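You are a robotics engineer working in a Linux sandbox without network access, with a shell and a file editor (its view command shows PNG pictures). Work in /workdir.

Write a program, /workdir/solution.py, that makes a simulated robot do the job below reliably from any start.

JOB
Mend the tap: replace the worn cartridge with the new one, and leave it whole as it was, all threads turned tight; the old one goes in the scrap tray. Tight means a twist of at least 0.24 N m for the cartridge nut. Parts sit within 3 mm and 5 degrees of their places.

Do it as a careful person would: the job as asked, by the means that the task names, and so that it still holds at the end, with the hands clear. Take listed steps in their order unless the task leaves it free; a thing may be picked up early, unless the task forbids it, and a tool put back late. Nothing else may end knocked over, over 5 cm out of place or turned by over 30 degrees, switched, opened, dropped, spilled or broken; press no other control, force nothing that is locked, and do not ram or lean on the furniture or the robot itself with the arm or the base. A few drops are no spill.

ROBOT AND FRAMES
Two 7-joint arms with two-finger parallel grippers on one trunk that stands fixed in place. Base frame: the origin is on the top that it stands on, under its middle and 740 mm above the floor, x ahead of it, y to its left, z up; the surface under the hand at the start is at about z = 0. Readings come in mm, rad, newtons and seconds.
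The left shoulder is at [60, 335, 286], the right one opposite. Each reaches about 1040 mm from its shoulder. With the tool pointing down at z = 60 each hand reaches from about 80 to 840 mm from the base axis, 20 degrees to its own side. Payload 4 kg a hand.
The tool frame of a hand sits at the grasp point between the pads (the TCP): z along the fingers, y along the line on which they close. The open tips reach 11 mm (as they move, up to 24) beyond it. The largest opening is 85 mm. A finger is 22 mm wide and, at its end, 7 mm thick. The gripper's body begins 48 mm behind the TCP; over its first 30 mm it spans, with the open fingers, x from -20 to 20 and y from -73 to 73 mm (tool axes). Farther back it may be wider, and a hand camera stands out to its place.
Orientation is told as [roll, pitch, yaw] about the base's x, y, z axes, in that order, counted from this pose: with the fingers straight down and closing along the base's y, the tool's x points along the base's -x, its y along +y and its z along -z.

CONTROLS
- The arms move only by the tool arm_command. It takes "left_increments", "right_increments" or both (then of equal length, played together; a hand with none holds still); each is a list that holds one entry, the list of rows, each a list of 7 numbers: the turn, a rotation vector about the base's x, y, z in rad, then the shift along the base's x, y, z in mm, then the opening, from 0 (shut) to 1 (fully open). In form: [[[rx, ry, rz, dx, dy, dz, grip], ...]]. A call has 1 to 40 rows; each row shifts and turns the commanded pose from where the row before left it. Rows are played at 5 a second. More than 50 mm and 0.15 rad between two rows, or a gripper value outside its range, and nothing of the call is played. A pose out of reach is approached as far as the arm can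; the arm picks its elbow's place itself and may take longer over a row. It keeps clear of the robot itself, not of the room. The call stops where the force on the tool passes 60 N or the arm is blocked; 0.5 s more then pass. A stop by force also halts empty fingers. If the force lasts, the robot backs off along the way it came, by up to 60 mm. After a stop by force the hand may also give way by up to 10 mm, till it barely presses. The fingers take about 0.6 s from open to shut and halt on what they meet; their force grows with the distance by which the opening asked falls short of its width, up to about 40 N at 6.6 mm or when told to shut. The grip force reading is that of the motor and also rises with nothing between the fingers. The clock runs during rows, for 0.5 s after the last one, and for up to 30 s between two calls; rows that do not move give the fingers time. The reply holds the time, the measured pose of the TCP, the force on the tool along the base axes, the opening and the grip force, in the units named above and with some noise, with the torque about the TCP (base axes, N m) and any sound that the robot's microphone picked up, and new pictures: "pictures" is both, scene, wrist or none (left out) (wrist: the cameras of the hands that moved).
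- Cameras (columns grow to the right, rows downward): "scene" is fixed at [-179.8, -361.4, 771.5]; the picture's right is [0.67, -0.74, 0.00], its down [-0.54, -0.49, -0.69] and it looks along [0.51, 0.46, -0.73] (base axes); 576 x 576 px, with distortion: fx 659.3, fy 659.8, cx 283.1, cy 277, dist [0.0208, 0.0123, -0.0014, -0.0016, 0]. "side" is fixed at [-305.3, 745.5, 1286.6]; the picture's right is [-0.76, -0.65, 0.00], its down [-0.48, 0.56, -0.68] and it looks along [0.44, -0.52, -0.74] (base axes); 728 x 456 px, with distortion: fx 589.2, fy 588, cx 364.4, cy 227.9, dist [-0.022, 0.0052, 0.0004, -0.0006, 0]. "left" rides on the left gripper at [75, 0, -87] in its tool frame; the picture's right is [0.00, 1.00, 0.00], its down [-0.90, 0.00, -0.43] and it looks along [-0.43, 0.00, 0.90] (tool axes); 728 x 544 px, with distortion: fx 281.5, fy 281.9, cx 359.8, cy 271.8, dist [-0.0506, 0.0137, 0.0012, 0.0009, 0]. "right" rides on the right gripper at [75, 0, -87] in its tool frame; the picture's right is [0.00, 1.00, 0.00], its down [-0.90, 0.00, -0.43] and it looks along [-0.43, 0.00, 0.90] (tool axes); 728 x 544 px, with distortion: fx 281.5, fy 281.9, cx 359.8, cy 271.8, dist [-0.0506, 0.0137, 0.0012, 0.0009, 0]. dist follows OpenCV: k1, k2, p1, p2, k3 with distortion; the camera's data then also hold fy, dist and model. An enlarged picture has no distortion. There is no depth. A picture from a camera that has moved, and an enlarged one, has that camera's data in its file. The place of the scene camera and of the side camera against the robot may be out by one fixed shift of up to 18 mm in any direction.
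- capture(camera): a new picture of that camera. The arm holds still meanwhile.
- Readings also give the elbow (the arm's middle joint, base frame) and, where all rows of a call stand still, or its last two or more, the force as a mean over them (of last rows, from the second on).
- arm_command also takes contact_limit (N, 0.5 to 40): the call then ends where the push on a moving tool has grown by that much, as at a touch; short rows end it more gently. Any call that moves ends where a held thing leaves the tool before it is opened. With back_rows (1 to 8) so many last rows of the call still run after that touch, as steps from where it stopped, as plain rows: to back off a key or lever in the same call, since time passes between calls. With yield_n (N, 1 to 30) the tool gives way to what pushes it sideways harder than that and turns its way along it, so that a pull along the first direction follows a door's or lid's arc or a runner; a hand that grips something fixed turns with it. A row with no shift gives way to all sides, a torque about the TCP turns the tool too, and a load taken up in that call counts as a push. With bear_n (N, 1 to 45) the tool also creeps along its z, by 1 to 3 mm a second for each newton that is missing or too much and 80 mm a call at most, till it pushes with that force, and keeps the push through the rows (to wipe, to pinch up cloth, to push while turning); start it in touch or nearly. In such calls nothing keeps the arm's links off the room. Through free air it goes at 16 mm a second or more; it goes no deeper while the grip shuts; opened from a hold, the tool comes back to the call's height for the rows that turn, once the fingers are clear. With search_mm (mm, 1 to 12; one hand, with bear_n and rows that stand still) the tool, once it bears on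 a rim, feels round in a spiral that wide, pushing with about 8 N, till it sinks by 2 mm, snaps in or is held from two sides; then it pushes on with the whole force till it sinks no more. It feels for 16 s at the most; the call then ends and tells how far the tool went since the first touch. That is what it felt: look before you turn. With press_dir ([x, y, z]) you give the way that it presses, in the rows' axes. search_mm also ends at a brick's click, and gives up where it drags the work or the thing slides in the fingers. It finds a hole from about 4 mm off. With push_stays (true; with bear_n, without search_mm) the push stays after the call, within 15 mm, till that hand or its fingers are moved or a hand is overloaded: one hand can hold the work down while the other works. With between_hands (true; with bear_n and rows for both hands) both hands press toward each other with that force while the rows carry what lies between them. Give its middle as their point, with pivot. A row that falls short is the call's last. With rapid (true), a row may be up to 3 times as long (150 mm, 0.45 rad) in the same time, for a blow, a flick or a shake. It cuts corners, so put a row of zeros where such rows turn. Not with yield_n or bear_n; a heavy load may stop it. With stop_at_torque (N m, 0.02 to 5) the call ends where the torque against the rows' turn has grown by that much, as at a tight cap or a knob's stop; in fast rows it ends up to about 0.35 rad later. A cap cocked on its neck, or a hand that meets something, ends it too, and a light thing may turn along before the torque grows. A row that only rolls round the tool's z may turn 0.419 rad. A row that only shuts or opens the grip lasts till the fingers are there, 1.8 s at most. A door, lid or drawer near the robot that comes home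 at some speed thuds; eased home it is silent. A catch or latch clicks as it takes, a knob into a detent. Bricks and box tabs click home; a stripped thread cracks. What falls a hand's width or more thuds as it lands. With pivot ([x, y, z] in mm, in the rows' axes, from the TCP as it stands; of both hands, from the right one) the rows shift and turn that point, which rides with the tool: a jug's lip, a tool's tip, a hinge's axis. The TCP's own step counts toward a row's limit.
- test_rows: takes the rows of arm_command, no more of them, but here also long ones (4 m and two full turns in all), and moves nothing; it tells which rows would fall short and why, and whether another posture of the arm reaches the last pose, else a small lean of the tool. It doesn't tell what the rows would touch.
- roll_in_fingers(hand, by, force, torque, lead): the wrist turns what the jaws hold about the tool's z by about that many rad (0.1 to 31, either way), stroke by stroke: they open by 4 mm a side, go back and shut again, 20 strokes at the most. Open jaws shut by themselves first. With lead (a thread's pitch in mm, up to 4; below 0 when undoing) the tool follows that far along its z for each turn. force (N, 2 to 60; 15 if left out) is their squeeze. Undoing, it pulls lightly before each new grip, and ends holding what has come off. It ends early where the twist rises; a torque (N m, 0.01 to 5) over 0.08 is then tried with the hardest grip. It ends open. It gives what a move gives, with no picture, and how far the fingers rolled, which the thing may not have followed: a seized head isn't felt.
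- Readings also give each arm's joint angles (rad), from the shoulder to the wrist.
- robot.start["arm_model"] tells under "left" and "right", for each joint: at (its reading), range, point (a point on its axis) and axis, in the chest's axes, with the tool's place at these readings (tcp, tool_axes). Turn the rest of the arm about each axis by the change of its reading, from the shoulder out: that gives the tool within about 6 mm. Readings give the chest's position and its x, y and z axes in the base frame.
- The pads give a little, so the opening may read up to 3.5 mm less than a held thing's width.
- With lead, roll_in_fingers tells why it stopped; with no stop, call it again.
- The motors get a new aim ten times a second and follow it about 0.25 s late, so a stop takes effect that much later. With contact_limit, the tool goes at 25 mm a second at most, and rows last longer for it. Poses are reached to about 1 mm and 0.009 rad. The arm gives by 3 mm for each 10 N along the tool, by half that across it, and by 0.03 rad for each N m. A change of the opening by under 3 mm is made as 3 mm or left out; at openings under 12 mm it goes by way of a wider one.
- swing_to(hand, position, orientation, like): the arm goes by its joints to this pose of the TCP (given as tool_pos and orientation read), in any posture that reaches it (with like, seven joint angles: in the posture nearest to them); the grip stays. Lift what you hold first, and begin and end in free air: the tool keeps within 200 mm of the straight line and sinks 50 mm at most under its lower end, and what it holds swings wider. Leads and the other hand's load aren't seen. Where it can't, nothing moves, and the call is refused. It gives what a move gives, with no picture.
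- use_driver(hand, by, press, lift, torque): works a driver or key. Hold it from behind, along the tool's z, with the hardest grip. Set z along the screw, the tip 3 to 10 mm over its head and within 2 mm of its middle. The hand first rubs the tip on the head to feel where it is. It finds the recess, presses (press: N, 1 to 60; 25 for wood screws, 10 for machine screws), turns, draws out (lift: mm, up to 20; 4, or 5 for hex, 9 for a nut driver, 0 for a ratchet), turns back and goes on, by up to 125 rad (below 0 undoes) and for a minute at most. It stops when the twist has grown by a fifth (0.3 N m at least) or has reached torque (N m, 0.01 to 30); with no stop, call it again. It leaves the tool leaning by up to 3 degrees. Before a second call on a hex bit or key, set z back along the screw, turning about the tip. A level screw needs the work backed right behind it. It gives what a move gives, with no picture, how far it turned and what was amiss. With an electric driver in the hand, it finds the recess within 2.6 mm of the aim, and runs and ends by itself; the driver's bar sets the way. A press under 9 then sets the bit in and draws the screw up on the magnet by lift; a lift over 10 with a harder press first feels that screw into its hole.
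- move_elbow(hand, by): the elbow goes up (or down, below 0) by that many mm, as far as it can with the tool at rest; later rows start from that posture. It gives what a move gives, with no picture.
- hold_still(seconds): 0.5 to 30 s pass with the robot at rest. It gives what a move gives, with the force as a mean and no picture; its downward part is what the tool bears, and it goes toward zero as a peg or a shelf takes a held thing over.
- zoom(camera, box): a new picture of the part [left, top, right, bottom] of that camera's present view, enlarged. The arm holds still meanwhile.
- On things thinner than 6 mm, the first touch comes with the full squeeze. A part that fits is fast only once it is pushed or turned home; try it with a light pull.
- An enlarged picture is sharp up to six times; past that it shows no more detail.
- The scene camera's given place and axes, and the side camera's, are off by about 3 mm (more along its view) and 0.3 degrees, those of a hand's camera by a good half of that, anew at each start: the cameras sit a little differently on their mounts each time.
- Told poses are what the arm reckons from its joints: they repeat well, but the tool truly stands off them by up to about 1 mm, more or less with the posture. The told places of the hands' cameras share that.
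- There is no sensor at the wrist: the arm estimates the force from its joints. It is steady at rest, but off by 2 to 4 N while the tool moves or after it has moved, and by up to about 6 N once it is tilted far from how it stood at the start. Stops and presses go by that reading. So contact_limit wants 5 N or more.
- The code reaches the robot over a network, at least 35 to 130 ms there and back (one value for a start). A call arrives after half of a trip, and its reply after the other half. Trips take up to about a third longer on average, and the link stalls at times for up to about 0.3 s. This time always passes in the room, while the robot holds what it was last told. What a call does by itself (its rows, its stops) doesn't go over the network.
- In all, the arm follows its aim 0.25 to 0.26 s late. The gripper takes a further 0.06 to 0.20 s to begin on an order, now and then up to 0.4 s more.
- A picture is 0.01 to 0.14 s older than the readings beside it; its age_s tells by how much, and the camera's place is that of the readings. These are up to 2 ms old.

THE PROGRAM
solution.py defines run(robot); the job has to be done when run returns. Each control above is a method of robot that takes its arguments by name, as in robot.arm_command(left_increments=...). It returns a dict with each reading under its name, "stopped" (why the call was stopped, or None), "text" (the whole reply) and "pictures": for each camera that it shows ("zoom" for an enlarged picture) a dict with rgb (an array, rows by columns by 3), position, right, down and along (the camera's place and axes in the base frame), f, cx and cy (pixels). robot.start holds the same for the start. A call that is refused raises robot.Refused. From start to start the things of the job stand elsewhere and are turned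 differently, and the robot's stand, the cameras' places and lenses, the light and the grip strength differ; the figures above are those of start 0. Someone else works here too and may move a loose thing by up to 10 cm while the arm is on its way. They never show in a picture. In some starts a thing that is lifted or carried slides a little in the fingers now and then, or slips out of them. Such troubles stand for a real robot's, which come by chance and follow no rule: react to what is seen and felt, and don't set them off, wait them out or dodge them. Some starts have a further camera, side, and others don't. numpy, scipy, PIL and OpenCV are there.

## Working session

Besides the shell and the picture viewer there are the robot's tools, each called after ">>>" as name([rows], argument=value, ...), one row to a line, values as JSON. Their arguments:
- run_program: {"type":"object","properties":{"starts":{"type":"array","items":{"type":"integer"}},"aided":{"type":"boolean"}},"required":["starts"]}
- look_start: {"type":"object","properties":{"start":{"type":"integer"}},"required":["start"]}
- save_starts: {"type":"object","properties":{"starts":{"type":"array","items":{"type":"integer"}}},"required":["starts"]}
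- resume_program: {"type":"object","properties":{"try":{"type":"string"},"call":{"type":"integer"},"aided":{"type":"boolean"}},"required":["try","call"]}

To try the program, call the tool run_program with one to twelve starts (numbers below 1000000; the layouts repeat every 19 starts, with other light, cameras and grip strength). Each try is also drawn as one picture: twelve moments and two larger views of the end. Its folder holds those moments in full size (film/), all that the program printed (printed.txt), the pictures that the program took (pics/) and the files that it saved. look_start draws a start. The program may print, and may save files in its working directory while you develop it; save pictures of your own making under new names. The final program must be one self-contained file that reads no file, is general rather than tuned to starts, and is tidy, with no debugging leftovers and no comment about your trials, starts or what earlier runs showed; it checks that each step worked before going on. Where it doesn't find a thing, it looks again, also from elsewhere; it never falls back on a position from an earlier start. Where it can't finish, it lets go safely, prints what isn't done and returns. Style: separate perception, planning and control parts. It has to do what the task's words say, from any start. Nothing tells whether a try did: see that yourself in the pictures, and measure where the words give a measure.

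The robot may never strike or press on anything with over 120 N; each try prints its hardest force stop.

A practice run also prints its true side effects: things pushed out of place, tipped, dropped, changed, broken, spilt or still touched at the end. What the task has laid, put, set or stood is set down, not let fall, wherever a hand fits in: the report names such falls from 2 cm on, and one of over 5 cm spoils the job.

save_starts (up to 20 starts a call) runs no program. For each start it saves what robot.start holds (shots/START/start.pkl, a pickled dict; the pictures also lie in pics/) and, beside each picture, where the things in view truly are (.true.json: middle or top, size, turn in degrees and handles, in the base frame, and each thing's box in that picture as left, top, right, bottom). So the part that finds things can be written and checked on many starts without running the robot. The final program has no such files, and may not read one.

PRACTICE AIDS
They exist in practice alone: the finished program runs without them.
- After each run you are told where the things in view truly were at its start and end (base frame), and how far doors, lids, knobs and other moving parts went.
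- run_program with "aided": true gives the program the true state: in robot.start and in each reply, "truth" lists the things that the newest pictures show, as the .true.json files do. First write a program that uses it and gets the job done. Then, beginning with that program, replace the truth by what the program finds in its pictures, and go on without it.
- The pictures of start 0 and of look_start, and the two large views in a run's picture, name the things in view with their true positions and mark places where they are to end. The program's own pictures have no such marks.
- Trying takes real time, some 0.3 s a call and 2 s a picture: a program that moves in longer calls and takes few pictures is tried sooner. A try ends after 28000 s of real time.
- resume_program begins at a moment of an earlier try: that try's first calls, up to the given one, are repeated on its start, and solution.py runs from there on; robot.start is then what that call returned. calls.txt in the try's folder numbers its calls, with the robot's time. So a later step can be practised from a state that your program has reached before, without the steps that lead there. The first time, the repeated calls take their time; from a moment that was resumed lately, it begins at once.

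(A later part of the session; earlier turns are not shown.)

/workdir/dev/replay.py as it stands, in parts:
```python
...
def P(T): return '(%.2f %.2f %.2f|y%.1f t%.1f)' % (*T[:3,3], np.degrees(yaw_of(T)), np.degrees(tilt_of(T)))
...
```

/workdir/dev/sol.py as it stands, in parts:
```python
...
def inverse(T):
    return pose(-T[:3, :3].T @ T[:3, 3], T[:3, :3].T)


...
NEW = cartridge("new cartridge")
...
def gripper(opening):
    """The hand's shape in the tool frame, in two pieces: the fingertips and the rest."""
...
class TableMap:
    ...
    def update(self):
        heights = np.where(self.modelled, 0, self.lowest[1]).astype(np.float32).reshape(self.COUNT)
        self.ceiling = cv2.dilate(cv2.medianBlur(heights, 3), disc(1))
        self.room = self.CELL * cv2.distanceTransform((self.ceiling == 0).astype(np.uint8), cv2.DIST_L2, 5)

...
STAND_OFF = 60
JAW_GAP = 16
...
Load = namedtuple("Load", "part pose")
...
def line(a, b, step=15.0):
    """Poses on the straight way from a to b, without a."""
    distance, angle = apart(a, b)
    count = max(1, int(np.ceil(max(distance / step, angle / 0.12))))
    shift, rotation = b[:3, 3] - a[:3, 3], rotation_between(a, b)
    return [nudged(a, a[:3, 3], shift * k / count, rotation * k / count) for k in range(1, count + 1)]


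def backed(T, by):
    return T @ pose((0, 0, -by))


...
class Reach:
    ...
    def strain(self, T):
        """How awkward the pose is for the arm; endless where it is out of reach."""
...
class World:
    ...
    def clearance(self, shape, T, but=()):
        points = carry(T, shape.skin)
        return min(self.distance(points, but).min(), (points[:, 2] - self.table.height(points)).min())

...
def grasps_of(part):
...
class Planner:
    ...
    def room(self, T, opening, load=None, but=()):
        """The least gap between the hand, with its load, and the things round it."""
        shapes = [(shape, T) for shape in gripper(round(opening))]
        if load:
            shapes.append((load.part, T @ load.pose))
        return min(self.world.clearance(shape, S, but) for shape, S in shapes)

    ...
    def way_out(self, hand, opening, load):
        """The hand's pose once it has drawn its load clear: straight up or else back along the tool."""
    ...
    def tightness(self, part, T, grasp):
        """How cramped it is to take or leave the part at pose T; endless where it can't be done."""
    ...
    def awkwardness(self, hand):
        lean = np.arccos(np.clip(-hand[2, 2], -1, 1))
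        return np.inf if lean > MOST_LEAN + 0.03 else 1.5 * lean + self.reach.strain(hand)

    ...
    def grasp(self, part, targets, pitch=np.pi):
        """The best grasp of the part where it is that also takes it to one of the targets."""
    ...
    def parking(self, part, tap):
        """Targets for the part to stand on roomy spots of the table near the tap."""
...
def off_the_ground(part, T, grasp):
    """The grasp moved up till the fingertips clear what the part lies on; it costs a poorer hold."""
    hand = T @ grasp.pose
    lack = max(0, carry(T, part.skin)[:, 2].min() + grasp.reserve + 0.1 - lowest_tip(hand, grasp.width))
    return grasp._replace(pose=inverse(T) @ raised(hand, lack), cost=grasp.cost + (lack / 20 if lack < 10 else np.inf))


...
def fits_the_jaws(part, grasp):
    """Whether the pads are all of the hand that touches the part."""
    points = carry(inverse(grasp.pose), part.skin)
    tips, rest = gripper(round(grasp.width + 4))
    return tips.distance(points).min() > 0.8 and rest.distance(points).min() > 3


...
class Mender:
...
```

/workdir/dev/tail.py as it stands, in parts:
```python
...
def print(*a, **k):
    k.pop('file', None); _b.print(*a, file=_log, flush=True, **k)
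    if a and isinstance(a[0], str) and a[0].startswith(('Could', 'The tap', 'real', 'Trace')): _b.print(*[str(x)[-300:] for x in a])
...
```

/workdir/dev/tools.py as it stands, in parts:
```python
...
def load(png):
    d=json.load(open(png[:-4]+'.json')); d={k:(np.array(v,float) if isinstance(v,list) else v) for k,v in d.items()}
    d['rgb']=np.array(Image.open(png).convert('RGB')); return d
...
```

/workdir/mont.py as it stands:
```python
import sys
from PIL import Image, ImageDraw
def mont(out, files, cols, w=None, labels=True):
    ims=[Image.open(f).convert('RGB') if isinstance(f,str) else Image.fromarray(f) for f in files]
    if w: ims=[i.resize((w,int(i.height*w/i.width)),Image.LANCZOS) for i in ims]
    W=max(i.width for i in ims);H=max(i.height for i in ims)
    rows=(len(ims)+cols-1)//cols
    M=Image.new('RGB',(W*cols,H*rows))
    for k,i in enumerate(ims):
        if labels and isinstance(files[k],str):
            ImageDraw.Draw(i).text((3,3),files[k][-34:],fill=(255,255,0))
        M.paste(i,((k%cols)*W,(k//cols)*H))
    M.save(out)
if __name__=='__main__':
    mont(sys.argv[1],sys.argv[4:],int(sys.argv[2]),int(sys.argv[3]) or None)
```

```bash
cd /workdir && cat > dev/state.py <<'E'
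import sys,time,glob,pickle,collections; sys.path[:0]=['/workdir/dev','/workdir']
from replay import *
class Un(pickle.Unpickler):
    def persistent_load(self,k): return None if k=='robot' else getattr(sol,k)
    def find_class(self,m,n): return getattr(sol,n) if m=='devsol' else super().find_class(m,n)
def state(run,k):
    m=Mender.__new__(Mender); m.__dict__.update(Un(open(glob.glob('/workdir/runs/%s*/state%d.pkl'%(run,k))[0],'rb')).load()); return m
def why(pl,part,T,grasp):
    w=pl.world; hand,wide=T@grasp.pose,grasp.width+JAW_GAP
    c=[[round(float(w.clearance(s,hand,[part])),1) for s in gripper(round(o))] for o in (wide,grasp.width)]
    hover=backed(hand,STAND_OFF)
    return c, round(float(min(pl.room(S,wide,None,[part]) for S in line(hand,hover,20))),1), 'hov %.1f'%pl.reach.strain(hover), pl.way_out(hand,grasp.width,Load(part,inverse(grasp.pose))) is not None, 'tight %.2f'%pl.tightness(part,T,grasp)
E
cat > /tmp/t.py <<'E'
import sys; sys.path.insert(0,'/workdir/dev')
from state import *
for run in ('024_start8','024_start17'):
    m=state(run,4); pl=m.planner; T=m.world.places[NEW]; print(run,P(T), m.arm.side)
    rows=[]
    for g in grasps_of(NEW):
        if (T@g.pose)[2,2]>-0.4: continue
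        g=off_the_ground(NEW,T,g); a=g.cost+pl.awkwardness(T@g.pose)
        if np.isfinite(a) and fits_the_jaws(NEW,g): rows.append((min(min(why(pl,NEW,T,g)[0][0]),min(why(pl,NEW,T,g)[0][1])),g.width,round(np.degrees(g.pitch)),round(a,2),P(T@g.pose),why(pl,NEW,T,g)))
    print(len(rows))
    for r in sorted(rows,key=lambda r:-r[0])[:8]: print(r)
    print(len(pl.parking(NEW,m.tap)))
E
python3 /tmp/t.py; python3 mont.py m.png 3 500 runs/024_start8/map.png runs/024_start17/map.png runs/024_start12/map.png; python3 -c "
import sys; sys.path.insert(0,'/workdir')
from PIL import Image
a=Image.open('/workdir/m.png'); b=[Image.open(f) for f in ('/workdir/runs/024_start8/f01_anyhow_NEW.jpg','/workdir/runs/024_start17/f01_anyhow_NEW.jpg')]
o=Image.new('RGB',(1500,a.height+190)); o.paste(a,(0,0))
for i,x in enumerate(b): o.paste(x.resize((750,187)),(750*i,a.height))
o.save('/workdir/m.png')"
```

```text
024_start8 (226.87 -121.26 16.90|y-47.6 t90.6) right
25
(3.9, 35, 75, np.float64(0.94), '(244.85 -140.10 31.19|y-47.7 t164.2)', ([[6.8, 3.9], [5.0, 3.9]], 4.2, 'hov 0.2', True, 'tight inf'))
(3.3, 35, 120, np.float64(0.87), '(237.10 -131.67 29.80|y-47.7 t150.5)', ([[4.9, 3.3], [3.3, 3.9]], -535.0, 'hov 0.0', False, 'tight inf'))
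(0.8, 35, 120, np.float64(1.37), '(234.58 -133.95 32.13|y-47.9 t148.2)', ([[2.1, 0.8], [1.9, 1.8]], -579.5, 'hov 0.1', False, 'tight inf'))
(-7.5, 35, 90, np.float64(0.62), '(245.11 -134.59 31.61|y132.4 t162.5)', ([[1.9, -7.5], [2.1, -7.3]], -10.3, 'hov 0.0', False, 'tight inf'))
(-7.5, 35, 90, np.float64(0.62), '(245.11 -134.59 31.61|y-47.6 t162.5)', ([[1.9, -7.5], [2.1, -7.3]], -10.4, 'hov 0.0', False, 'tight inf'))
(-7.8, 35, 120, np.float64(1.41), '(239.58 -129.41 34.10|y132.4 t146.2)', ([[1.9, -7.8], [2.4, -7.8]], -8.0, 'hov 0.2', False, 'tight inf'))
(-8.2, 35, 105, np.float64(0.94), '(242.37 -131.81 33.49|y132.4 t157.5)', ([[1.9, -8.2], [2.2, -7.9]], -9.5, 'hov 0.1', False, 'tight inf'))
(-8.2, 35, 105, np.float64(0.84), '(242.37 -131.81 33.49|y-47.6 t157.5)', ([[1.9, -8.2], [2.2, -7.9]], -9.6, 'hov 0.0', False, 'tight inf'))
72
024_start17 (440.44 -119.67 0.00|y-1.9 t0.0) left
215
(2.2, 24, 15, np.float64(0.41), '(441.24 -114.83 64.31|y80.6 t165.0)', ([[5.9, 2.2], [8.6, 5.9]], 7.2, 'hov 0.0', True, 'tight inf'))
(2.2, 24, 15, np.float64(0.48), '(441.24 -114.83 64.31|y-99.4 t165.0)', ([[5.9, 2.2], [8.6, 5.9]], -622.2, 'hov 0.1', True, 'tight inf'))
(2.1, 24, 0, np.float64(0.01), '(440.44 -119.67 64.95|y65.6 t180.0)', ([[4.8, 2.1], [9.2, 3.1]], 2.2, 'hov 0.0', True, 'tight inf'))
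(2.1, 24, 0, np.float64(0.1), '(440.44 -119.67 64.95|y-114.4 t180.0)', ([[4.8, 2.1], [9.2, 3.1]], 2.2, 'hov 0.1', True, 'tight inf'))
(0.7, 24, 0, np.float64(0.02), '(440.44 -119.67 64.95|y50.6 t180.0)', ([[5.4, 0.7], [9.5, 0.7]], 0.6, 'hov 0.0', False, 'tight inf'))
(0.7, 24, 0, np.float64(0.06), '(440.44 -119.67 64.95|y-129.4 t180.0)', ([[5.4, 0.7], [9.5, 0.7]], 0.6, 'hov 0.1', False, 'tight inf'))
(0.2, 24, 30, np.float64(0.84), '(439.52 -110.24 62.41|y95.6 t150.0)', ([[3.3, 0.2], [4.6, 5.5]], 9.4, 'hov 0.0', True, 'tight inf'))
(0.2, 24, 30, np.float64(0.81), '(439.52 -110.24 62.41|y-84.4 t150.0)', ([[3.3, 0.2], [4.6, 5.5]], 13.6, 'hov 0.0', True, 'tight inf'))
72
```

```bash
cd /workdir; ls; wc -l src/*.py; cat build.sh; cat dev/state.py; cat /tmp/t.py
```

```text
build.sh
dev
m.png
m2.png
mk.sh
mont.py
pics
runs
shots
solution.py
src
start0
   15 src/00_head.py
  285 src/10_geometry.py
   86 src/15_things.py
  158 src/20_view.py
  199 src/25_fit.py
  193 src/30_find.py
  349 src/40_plan.py
  154 src/50_control.py
  538 src/60_task.py
 1977 total
#!/bin/bash
cd /workdir; cat src/[0-9]*.py > dev/sol.py
if [ "$1" = final ]; then cp dev/sol.py solution.py; else cat dev/sol.py dev/tail.py > solution.py; fi
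python3 -c "import ast;ast.parse(open('solution.py').read())"
import sys,time,glob,pickle,collections; sys.path[:0]=['/workdir/dev','/workdir']
from replay import *
class Un(pickle.Unpickler):
    def persistent_load(self,k): return None if k=='robot' else getattr(sol,k)
    def find_class(self,m,n): return getattr(sol,n) if m=='devsol' else super().find_class(m,n)
def state(run,k):
    m=Mender.__new__(Mender); m.__dict__.update(Un(open(glob.glob('/workdir/runs/%s*/state%d.pkl'%(run,k))[0],'rb')).load()); return m
def why(pl,part,T,grasp):
    w=pl.world; hand,wide=T@grasp.pose,grasp.width+JAW_GAP
    c=[[round(float(w.clearance(s,hand,[part])),1) for s in gripper(round(o))] for o in (wide,grasp.width)]
    hover=backed(hand,STAND_OFF)
    return c, round(float(min(pl.room(S,wide,None,[part]) for S in line(hand,hover,20))),1), 'hov %.1f'%pl.reach.strain(hover), pl.way_out(hand,grasp.width,Load(part,inverse(grasp.pose))) is not None, 'tight %.2f'%pl.tightness(part,T,grasp)
import sys; sys.path.insert(0,'/workdir/dev')
from state import *
for run in ('024_start8','024_start17'):
    m=state(run,4); pl=m.planner; T=m.world.places[NEW]; print(run,P(T), m.arm.side)
    rows=[]
    for g in grasps_of(NEW):
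        if (T@g.pose)[2,2]>-0.4: continue
        g=off_the_ground(NEW,T,g); a=g.cost+pl.awkwardness(T@g.pose)
        if np.isfinite(a) and fits_the_jaws(NEW,g): rows.append((min(min(why(pl,NEW,T,g)[0][0]),min(why(pl,NEW,T,g)[0][1])),g.width,round(np.degrees(g.pitch)),round(a,2),P(T@g.pose),why(pl,NEW,T,g)))
    print(len(rows))
    for r in sorted(rows,key=lambda r:-r[0])[:8]: print(r)
    print(len(pl.parking(NEW,m.tap)))
```

View /workdir/m.png

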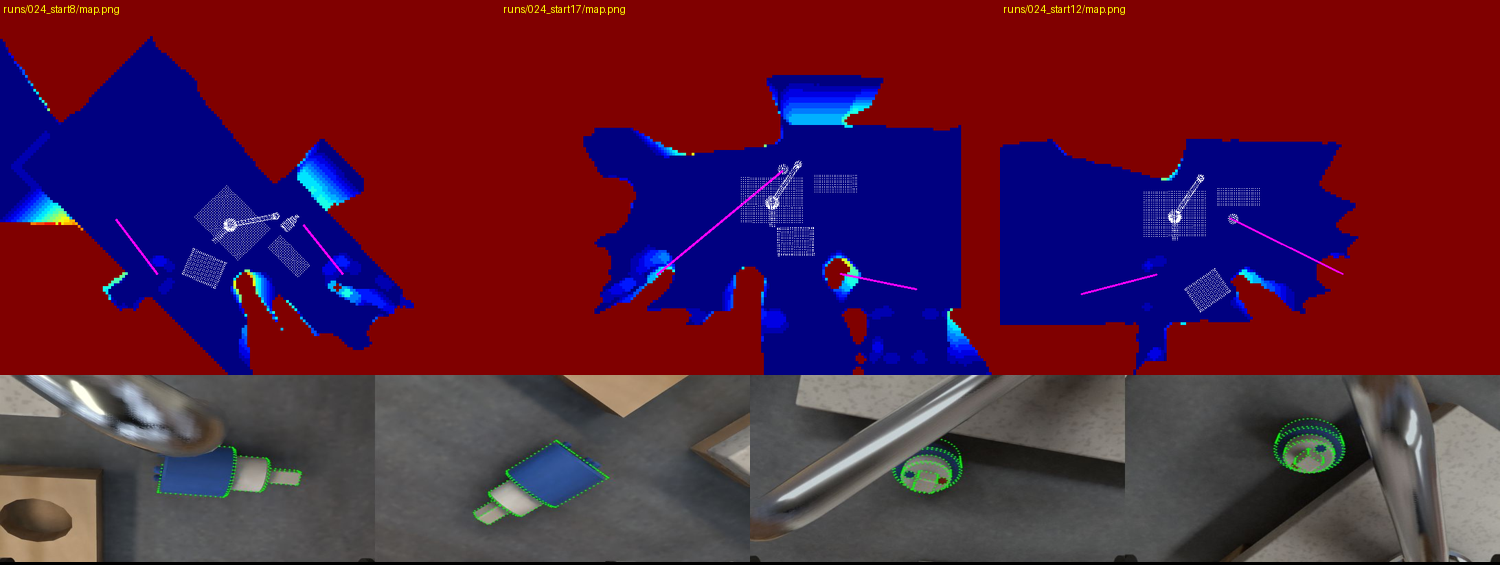

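```bash
cd /workdir; cat src/00_head.py src/10_geometry.py src/15_things.py
```

```text
"""Mend a mixer tap: swap its worn cartridge for the new one.

The lever, the dome cover and the cartridge nut come off and are stood on the table, the
worn cartridge goes to the scrap tray, and the tap is built up again round the new one.
"""
import functools
import itertools
import re
from collections import namedtuple

import cv2
import numpy as np
from scipy.optimize import least_squares
from scipy.spatial.transform import Rotation

# ======================================================================================
# Geometry: poses are 4 x 4 matrices in mm; solids know their distance field and edges
# ======================================================================================

EX, EY, EZ = np.eye(3)
DOWN = np.diag([-1.0, 1.0, -1.0])


def pose(at=(0, 0, 0), axes=None):
    T = np.eye(4)
    T[:3, 3] = at
    if axes is not None:
        T[:3, :3] = axes
    return T


def turn(axis, angle):
    return Rotation.from_rotvec(np.asarray(axis, float) * angle).as_matrix()


def upright(at, yaw=0.0):
    return pose(at, turn(EZ, yaw))


def hand_down(at, yaw=0.0):
    return pose(at, turn(EZ, yaw) @ DOWN)


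def inverse(T):
    return pose(-T[:3, :3].T @ T[:3, 3], T[:3, :3].T)


def carry(T, points):
    return np.asarray(points, float) @ T[:3, :3].T + T[:3, 3]


def shifted(T, by):
    return pose(T[:3, 3] + by, T[:3, :3])


def raised(T, by):
    return shifted(T, by * EZ)


def rotation_between(A, B):
    """The rotation vector, in base axes, that takes pose A's axes to pose B's."""
    return Rotation.from_matrix(B[:3, :3] @ A[:3, :3].T).as_rotvec()


def yaw_of(T):
    """The heading of a part or a hand, read from its y axis."""
    return np.arctan2(-T[0, 1], T[1, 1])


def tilt_of(T):
    return np.arccos(np.clip(T[2, 2], -1, 1))


def apart(A, B):
    """The distance and the angle between two poses."""
    return norm(B[:3, 3] - A[:3, 3]), norm(rotation_between(A, B))


def alike(A, B, distance, angle):
    return norm(B[:3, 3] - A[:3, 3]) < distance and norm(rotation_between(A, B)) < angle


def nudged(T, pivot, shift, rotation):
    """The pose turned by a rotation vector about a point, and shifted."""
    R = turn(rotation, 1)
    return pose(pivot + shift + R @ (T[:3, 3] - pivot), R @ T[:3, :3])


def wrap(angle, period=2 * np.pi):
    return (angle + period / 2) % period - period / 2


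def norm(v):
    return np.sqrt(np.square(v).sum(-1))


def unit(v):
    return v / np.maximum(norm(v), 1e-9)[..., None]


def lattice(*ticks):
    return np.stack(np.meshgrid(*ticks, indexing="ij"), -1).reshape(-1, len(ticks))


def ticks_within(reach, step):
    return np.arange(-int(reach / step), int(reach / step) + 1) * float(step)


def spaced(a, b, step):
    """Points between a and b, at the middles of equal pieces."""
    a, b = np.asarray(a, float), np.asarray(b, float)
    n = max(2, int(norm(b - a) / step))
    return a + (b - a) * ((np.arange(n) + 0.5) / n)[:, None]


@functools.lru_cache(maxsize=4096)
def segment_edge(a, b, step):
    points = spaced(a, b, step)
    return np.hstack([points, np.tile(unit(np.subtract(b, a, dtype=float)), (len(points), 1))])


@functools.lru_cache(maxsize=4096)
def circle_edge(radius, z, step):
    a = np.linspace(0, 2 * np.pi, max(8, int(2 * np.pi * radius / step)), endpoint=False)
    c, s = np.cos(a), np.sin(a)
    return np.stack([radius * c, radius * s, z + 0 * a, -s, c, 0 * a], 1)


def outside(gaps):
    """The distance to a solid that is the overlap of mutually square slabs."""
    return norm(np.maximum(gaps, 0)) + np.minimum(gaps.max(-1), 0)


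def stretch_within(normals, offsets, starts, ways):
    """From where to where, between 0 and 1, the lines start + t * way run inside all planes."""
    closing = ways @ normals.T + 1e-9
    t = (offsets - 0.2 - starts @ normals.T) / closing
    return np.maximum(np.where(closing < 0, t, 0).max(1), 0), np.minimum(np.where(closing > 0, t, 1).min(1), 1)


class Solid:
    """A piece of a shape, placed by `frame` in its owner."""

    def __init__(self, frame=None):
        self.frame = pose() if frame is None else frame
        self.to_own = inverse(self.frame)

    def distance(self, points):
        return self.own_distance(carry(self.to_own, points))

    def blocks(self, starts, ends):
        """Which of the lines from start to end pass through the solid."""
        return self.own_blocks(carry(self.to_own, starts), (ends - starts) @ self.frame[:3, :3])

    def edges(self, eye, step):
        """Rows of point and direction on the creases, and on the outline seen from eye."""
        rows = np.vstack(self.own_edges(carry(self.to_own, eye), step))
        return np.hstack([carry(self.frame, rows[:, :3]), rows[:, 3:] @ self.frame[:3, :3].T])

    def skin(self, step):
        return carry(self.frame, self.own_skin(step))


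class Box(Solid):
    NORMALS = np.vstack([np.eye(3), -np.eye(3)])

    def __init__(self, low, high, frame=None):
        super().__init__(frame)
        self.low, self.high = np.minimum(low, high) * 1.0, np.maximum(low, high) * 1.0
        corners = list(itertools.product(*zip(self.low, self.high)))
        self.creases = [(a, b) for a, b in itertools.combinations(corners, 2)
                        if np.count_nonzero(np.subtract(a, b)) == 1]

    def own_distance(self, p):
        return outside(np.maximum(self.low - p, p - self.high))

    def own_blocks(self, starts, ways):
        enter, leave = stretch_within(self.NORMALS, np.r_[self.high, -self.low], starts, ways)
        return enter < leave

    def own_edges(self, eye, step):
        return [segment_edge(a, b, step) for a, b in self.creases]

    def own_skin(self, step):
        grid = lattice(*(np.linspace(a, b, int(np.ceil((b - a) / step)) + 1)
                         for a, b in zip(self.low, self.high)))
        return grid[self.own_distance(grid) > -1e-6]


class Lathe(Solid):
    """A solid of revolution about z; `profile` lists (radius, z) anticlockwise round its section."""

    def __init__(self, profile, frame=None):
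        super().__init__(frame)
        a = np.array(profile, float)
        b = np.roll(a, -1, 0)
        sharp = np.sum(unit(b - a) * unit(a - np.roll(a, 1, 0)), 1) < 0.93
        self.rims = a[sharp & (a[:, 0] > 0)]
        faces = (a[:, 0] > 0) | (b[:, 0] > 0)
        self.feet, self.runs = a[faces], (b - a)[faces] + (0, 1e-4)

    def own_distance(self, p):
        r = np.hypot(p[..., 0], p[..., 1])[..., None] - self.feet[:, 0]
        z = p[..., 2:] - self.feet[:, 1]
        dr, dz = self.runs.T
        share = np.clip((r * dr + z * dz) / (dr * dr + dz * dz), 0, 1)
        crossings = np.sum((z / dz >= 0) & (z / dz < 1) & (r < z / dz * dr), -1)
        return np.hypot(r - share * dr, z - share * dz).min(-1) * (1 - 2 * (crossings % 2))

    def own_blocks(self, starts, ways):
        dr, dz = self.runs.T
        share, climb = (starts[:, 2:] - self.feet[:, 1]) / dz, ways[:, 2:] / dz
        radius, growth = self.feet[:, 0] + share * dr, climb * dr
        p, w = starts[:, :2], ways[:, :2]
        a = np.sum(w * w, 1)[:, None] - growth ** 2 + 1e-9
        b = np.sum(p * w, 1)[:, None] - radius * growth
        square = b * b - a * (np.sum(p * p, 1)[:, None] - radius ** 2)
        t = (-b + np.array([1, -1])[:, None, None] * np.sqrt(np.abs(square))) / a
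        on_face = (square > 0) & (np.abs(share + t * climb - 0.5) <= 0.5)
        return np.any(on_face & (t > 1.2 / norm(ways)[:, None]) & (t < 1), (0, 2))

    def own_edges(self, eye, step):
        rows = [circle_edge(r, z, step) for r, z in self.rims]
        reach, bearing = np.hypot(eye[0], eye[1]), np.arctan2(eye[1], eye[0])
        for (r, z), (dr, dz) in zip(self.feet, self.runs):
            cosine = (r + (eye[2] - z) * dr / dz) / (reach + 1e-9)
            if dz > 4 and abs(cosine) < 0.7:
                for a in bearing + np.arccos(cosine) * np.array([-1, 1]):
                    way = np.array([np.cos(a), np.sin(a)])
                    rows.append(segment_edge((*(r * way), z), (*((r + dr) * way), z + dz), step))
        return rows

    def own_skin(self, step):
        rims = [foot + run * share for foot, run in zip(self.feet, self.runs)
                for share in np.linspace(0, 1, int(norm(run) / step) + 1, endpoint=False)]
        return np.vstack([circle_edge(r, z, step)[:, :3] for r, z in rims if r > 0])


class Hexagon(Solid):
    """A bored hexagonal prism along z with two of its flats square to y."""

    def __init__(self, across, z0, z1, bore):
        super().__init__()
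        self.z0, self.z1, self.bore = z0, z1, bore
        a = np.arange(7) * np.pi / 3
        self.corners = np.stack([np.cos(a), np.sin(a)], 1) * across / np.sqrt(3)
        self.normals = np.vstack([np.stack([-np.sin(a[:6]), np.cos(a[:6]), np.zeros(6)], 1), EZ, -EZ])
        self.offsets = np.r_[[across / 2] * 6, z1, -z0]

    def own_distance(self, p):
        gaps = p @ self.normals.T - self.offsets
        d = outside(np.stack([gaps[..., :6].max(-1), gaps[..., 6:].max(-1)], -1))
        return np.maximum(d, self.bore - norm(p[..., :2]))

    def own_blocks(self, starts, ways):
        enter, leave = stretch_within(self.normals, self.offsets, starts, ways)
        widest = np.maximum(*(norm((starts + t[:, None] * ways)[:, :2]) for t in (enter, leave)))
        return (enter < leave) & (widest > self.bore + 0.2)

    def own_edges(self, eye, step):
        rows = [circle_edge(self.bore, self.z1, step)]
        for a, b in zip(self.corners, self.corners[1:]):
            rows += [segment_edge((*a, z), (*b, z), step) for z in (self.z0, self.z1)]
            rows.append(segment_edge((*a, self.z0), (*a, self.z1), step))
        return rows

    def own_skin(self, step):
        corners = [(*c, z) for c in self.corners[:6] for z in (self.z0, self.z1)]
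        return np.vstack([corners, np.vstack(self.own_edges(None, step))[:, :3]])


def rod(a, b, radius):
    along, length = unit(np.subtract(b, a, dtype=float)), norm(np.subtract(b, a))
    across = unit(np.cross(along, EZ if abs(along[2]) < 0.9 else EX))
    frame = pose(a, np.stack([across, np.cross(along, across), along], 1))
    return Lathe([(0, 0), (radius, 0), (radius, length), (0, length)], frame)


class Shape:
    """A union of solids. `marks` are painted circles, as (centre, radius), square to z."""

    def __init__(self, solids, marks=()):
        self.solids, self.marks = solids, marks
        self.skin = np.vstack([s.skin(7.0) for s in solids])
        low, high = self.skin.min(0), self.skin.max(0)
        self.middle, self.size = (low + high) / 2, high - low
        self.radius = norm(self.skin - self.middle).max()
        self.pivot = self.middle[2] * EZ

    def distance(self, points):
        return np.min([s.distance(points) for s in self.solids], 0)

    def blocks(self, starts, ends):
        return np.any([s.blocks(starts, ends) for s in self.solids], 0)

    def edges(self, eye, step):
        marks = [circle_edge(radius, 0, step) + np.r_[centre, 0, 0, 0] for centre, radius in self.marks]
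        return np.vstack([s.edges(eye, step) for s in self.solids] + marks)


# ======================================================================================
# The things of the job. The tap's frame lies on the table under its axis; the lever
# points along -x and the red dots lie toward +y. A seated part has the same axes.
# ======================================================================================

# A way to hold a part: the pads' middle lies `height` up its axis, the fingertips reach
# `bite` beyond that, and the jaws close across `width` at one of the `spins`.
Grip = namedtuple("Grip", "height bite width spins cost")
FACETS = np.radians(np.arange(7.5, 360, 15))
FLATS = np.radians(np.arange(0, 360, 60))


class Part(Shape):
    """A loose part. `seat` is the height of its foot in the tap, `period` the turn after
    which its outline repeats, and `dots` the (height, radius) of its red and blue dot."""

    def __init__(self, name, solids, seat, grips, period, dots=None):
        self.dots = None if dots is None else np.array([(0, 8, dots[0]), (0, -8, dots[0])])
        super().__init__(solids, [] if dots is None else [(centre, dots[1]) for centre in self.dots])
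        self.name, self.seat, self.grips, self.period = name, seat, grips, period


def cartridge(name):
    solids = [Lathe([(0, 4), (17.5, 4), (17.5, 34.7), (16.5, 35.7), (12, 35.7), (12, 51.4), (11.1, 52.3), (0, 52.3)]),
              Box((-4.5, -4.5, 52.3), (4.5, 4.5, 68.3))]
    grips = [Grip(61, 6.5, 9, np.arange(4) * np.pi / 2, 0.1), Grip(46, 5, 24, FACETS, 0.0),
             Grip(22, 8, 35, FACETS, 0.1)]
    part = Part(name, solids, 87, grips, np.pi / 2, (52.4, 2.6))
    part.skin = np.vstack([part.skin, circle_edge(14, 0, 7)[:, :3]])  # the pegs under its base
    return part


LEVER = Part("lever", [Lathe([(0, 0), (22.5, 0), (22.5, 20.9), (19.4, 24), (0, 24)]),
                       Box((-68.2, -9, -7), (0, 9, 0), pose((-16.1, 0, 23.9), turn(EY, np.radians(6))))],
             144, [Grip(12, 7, 45, FACETS[[0, 11, 12, 23]], 0), Grip(12, 7, 45, FACETS, 0.3)], 2 * np.pi, (24.5, 3))
DOME = Part("dome cover",
            [Lathe([(21.5, 0), (24, 0), (23.9, 12.1), (22.55, 16.85), (9.45, 18.55), (9.45, 15.55), (20.5, 14)])],
            125.2, [Grip(9, 5, 47.7, FACETS, 0)], 0)
NUT = Part("cartridge nut", [Hexagon(34.1, 5.6, 16.3, 12.45), Lathe([(12.45, 0), (17.4, 0), (17.4, 6.5), (12.45, 6.5)])],
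           122, [Grip(11, 4.8, 34.1, FLATS, 0), Grip(11, 4.8, 39.4, FLATS + np.pi / 6, 0.7)], np.pi / 3)
NEW = cartridge("new cartridge")
WORN = cartridge("worn cartridge")

SLAB = Shape([Box((-70, -110, 18), (90, 110, 38))])
BODY = Shape([Lathe([(0, 38), (24, 38), (24, 124.2), (23.2, 125), (19.5, 125), (18, 123.5), (18, 87), (0, 87)])])
SPOUT = Shape([rod((20, 0, 67), (160, 0, 128.5), 8.5), rod((163, 0, 136), (170, 0, 96), 11)])
BLOCK = Shape([Box((-30, -75, 0), (30, 75, 20))])
TRAY_FLOOR = 4
TRAY = Shape([Box((-65, -50, 0), (65, 50, TRAY_FLOOR))]
             + [Box((-65, s * 47, 0), (65, s * 50, 30)) for s in (-1, 1)]
             + [Box((s * 62, -50, 0), (s * 65, 50, 30)) for s in (-1, 1)])
THREAD_PITCH = 1.0
WIDEST = 85


def tip_reach(opening):
    """How far the fingertips reach beyond the TCP: they swing on links as the jaws move."""
    return np.sqrt(57.5 ** 2 - (opening / 2 - 5.7) ** 2) - 33.2


@functools.lru_cache(maxsize=None)
def gripper(opening):
    """The hand's shape in the tool frame, in two pieces: the fingertips and the rest."""
    tip, half = tip_reach(opening), opening / 2
    crank = 0.8 * (1 - opening / WIDEST) - 0.13
    knuckle = np.array([30.6 + 31.8 * np.cos(crank), -83.5 + 31.8 * np.sin(crank)])
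    inner, outer = np.array([half + 7.5, tip - 44.5]), np.array([half + 25.5, tip - 51])

    def link(a, b, width, side):
        angle = np.arctan2(-side * (b[0] - a[0]), b[1] - a[1])
        frame = pose((0, side * a[0], a[1]), turn(EX, angle))
        return Box((-width, -6, -5), (width, 6, norm(b - a) + 5), frame)

    tips, rest = [], [Box((-20, -40, -80), (20, 40, -48)), rod((0, 0, -135), (0, 0, -76), 42),
                      rod((0, 0, -350), (0, 0, -135), 48),
                      Box((55, -16, -135), (105, 16, -75)), Box((40, -46, -190), (85, 46, -140)),
                      Box((-75, -25, -150), (-35, 25, -95))]
    for side in (-1, 1):
        tips += [Box((-11, side * half, tip - 37.5), (11, side * (half + 7), tip)),
                 Box((-11, side * (half + 7), tip - 40), (11, side * (half + 15), tip - 6))]
        rest += [link(inner, outer, 14, side), link(outer, knuckle, 14, side),
                 link(np.array([13.2, -77.5]), inner, 19.5, side),
                 link(np.array([30.6, -83.5]), knuckle, 14, side)]
    return Shape(tips), Shape(rest)
```

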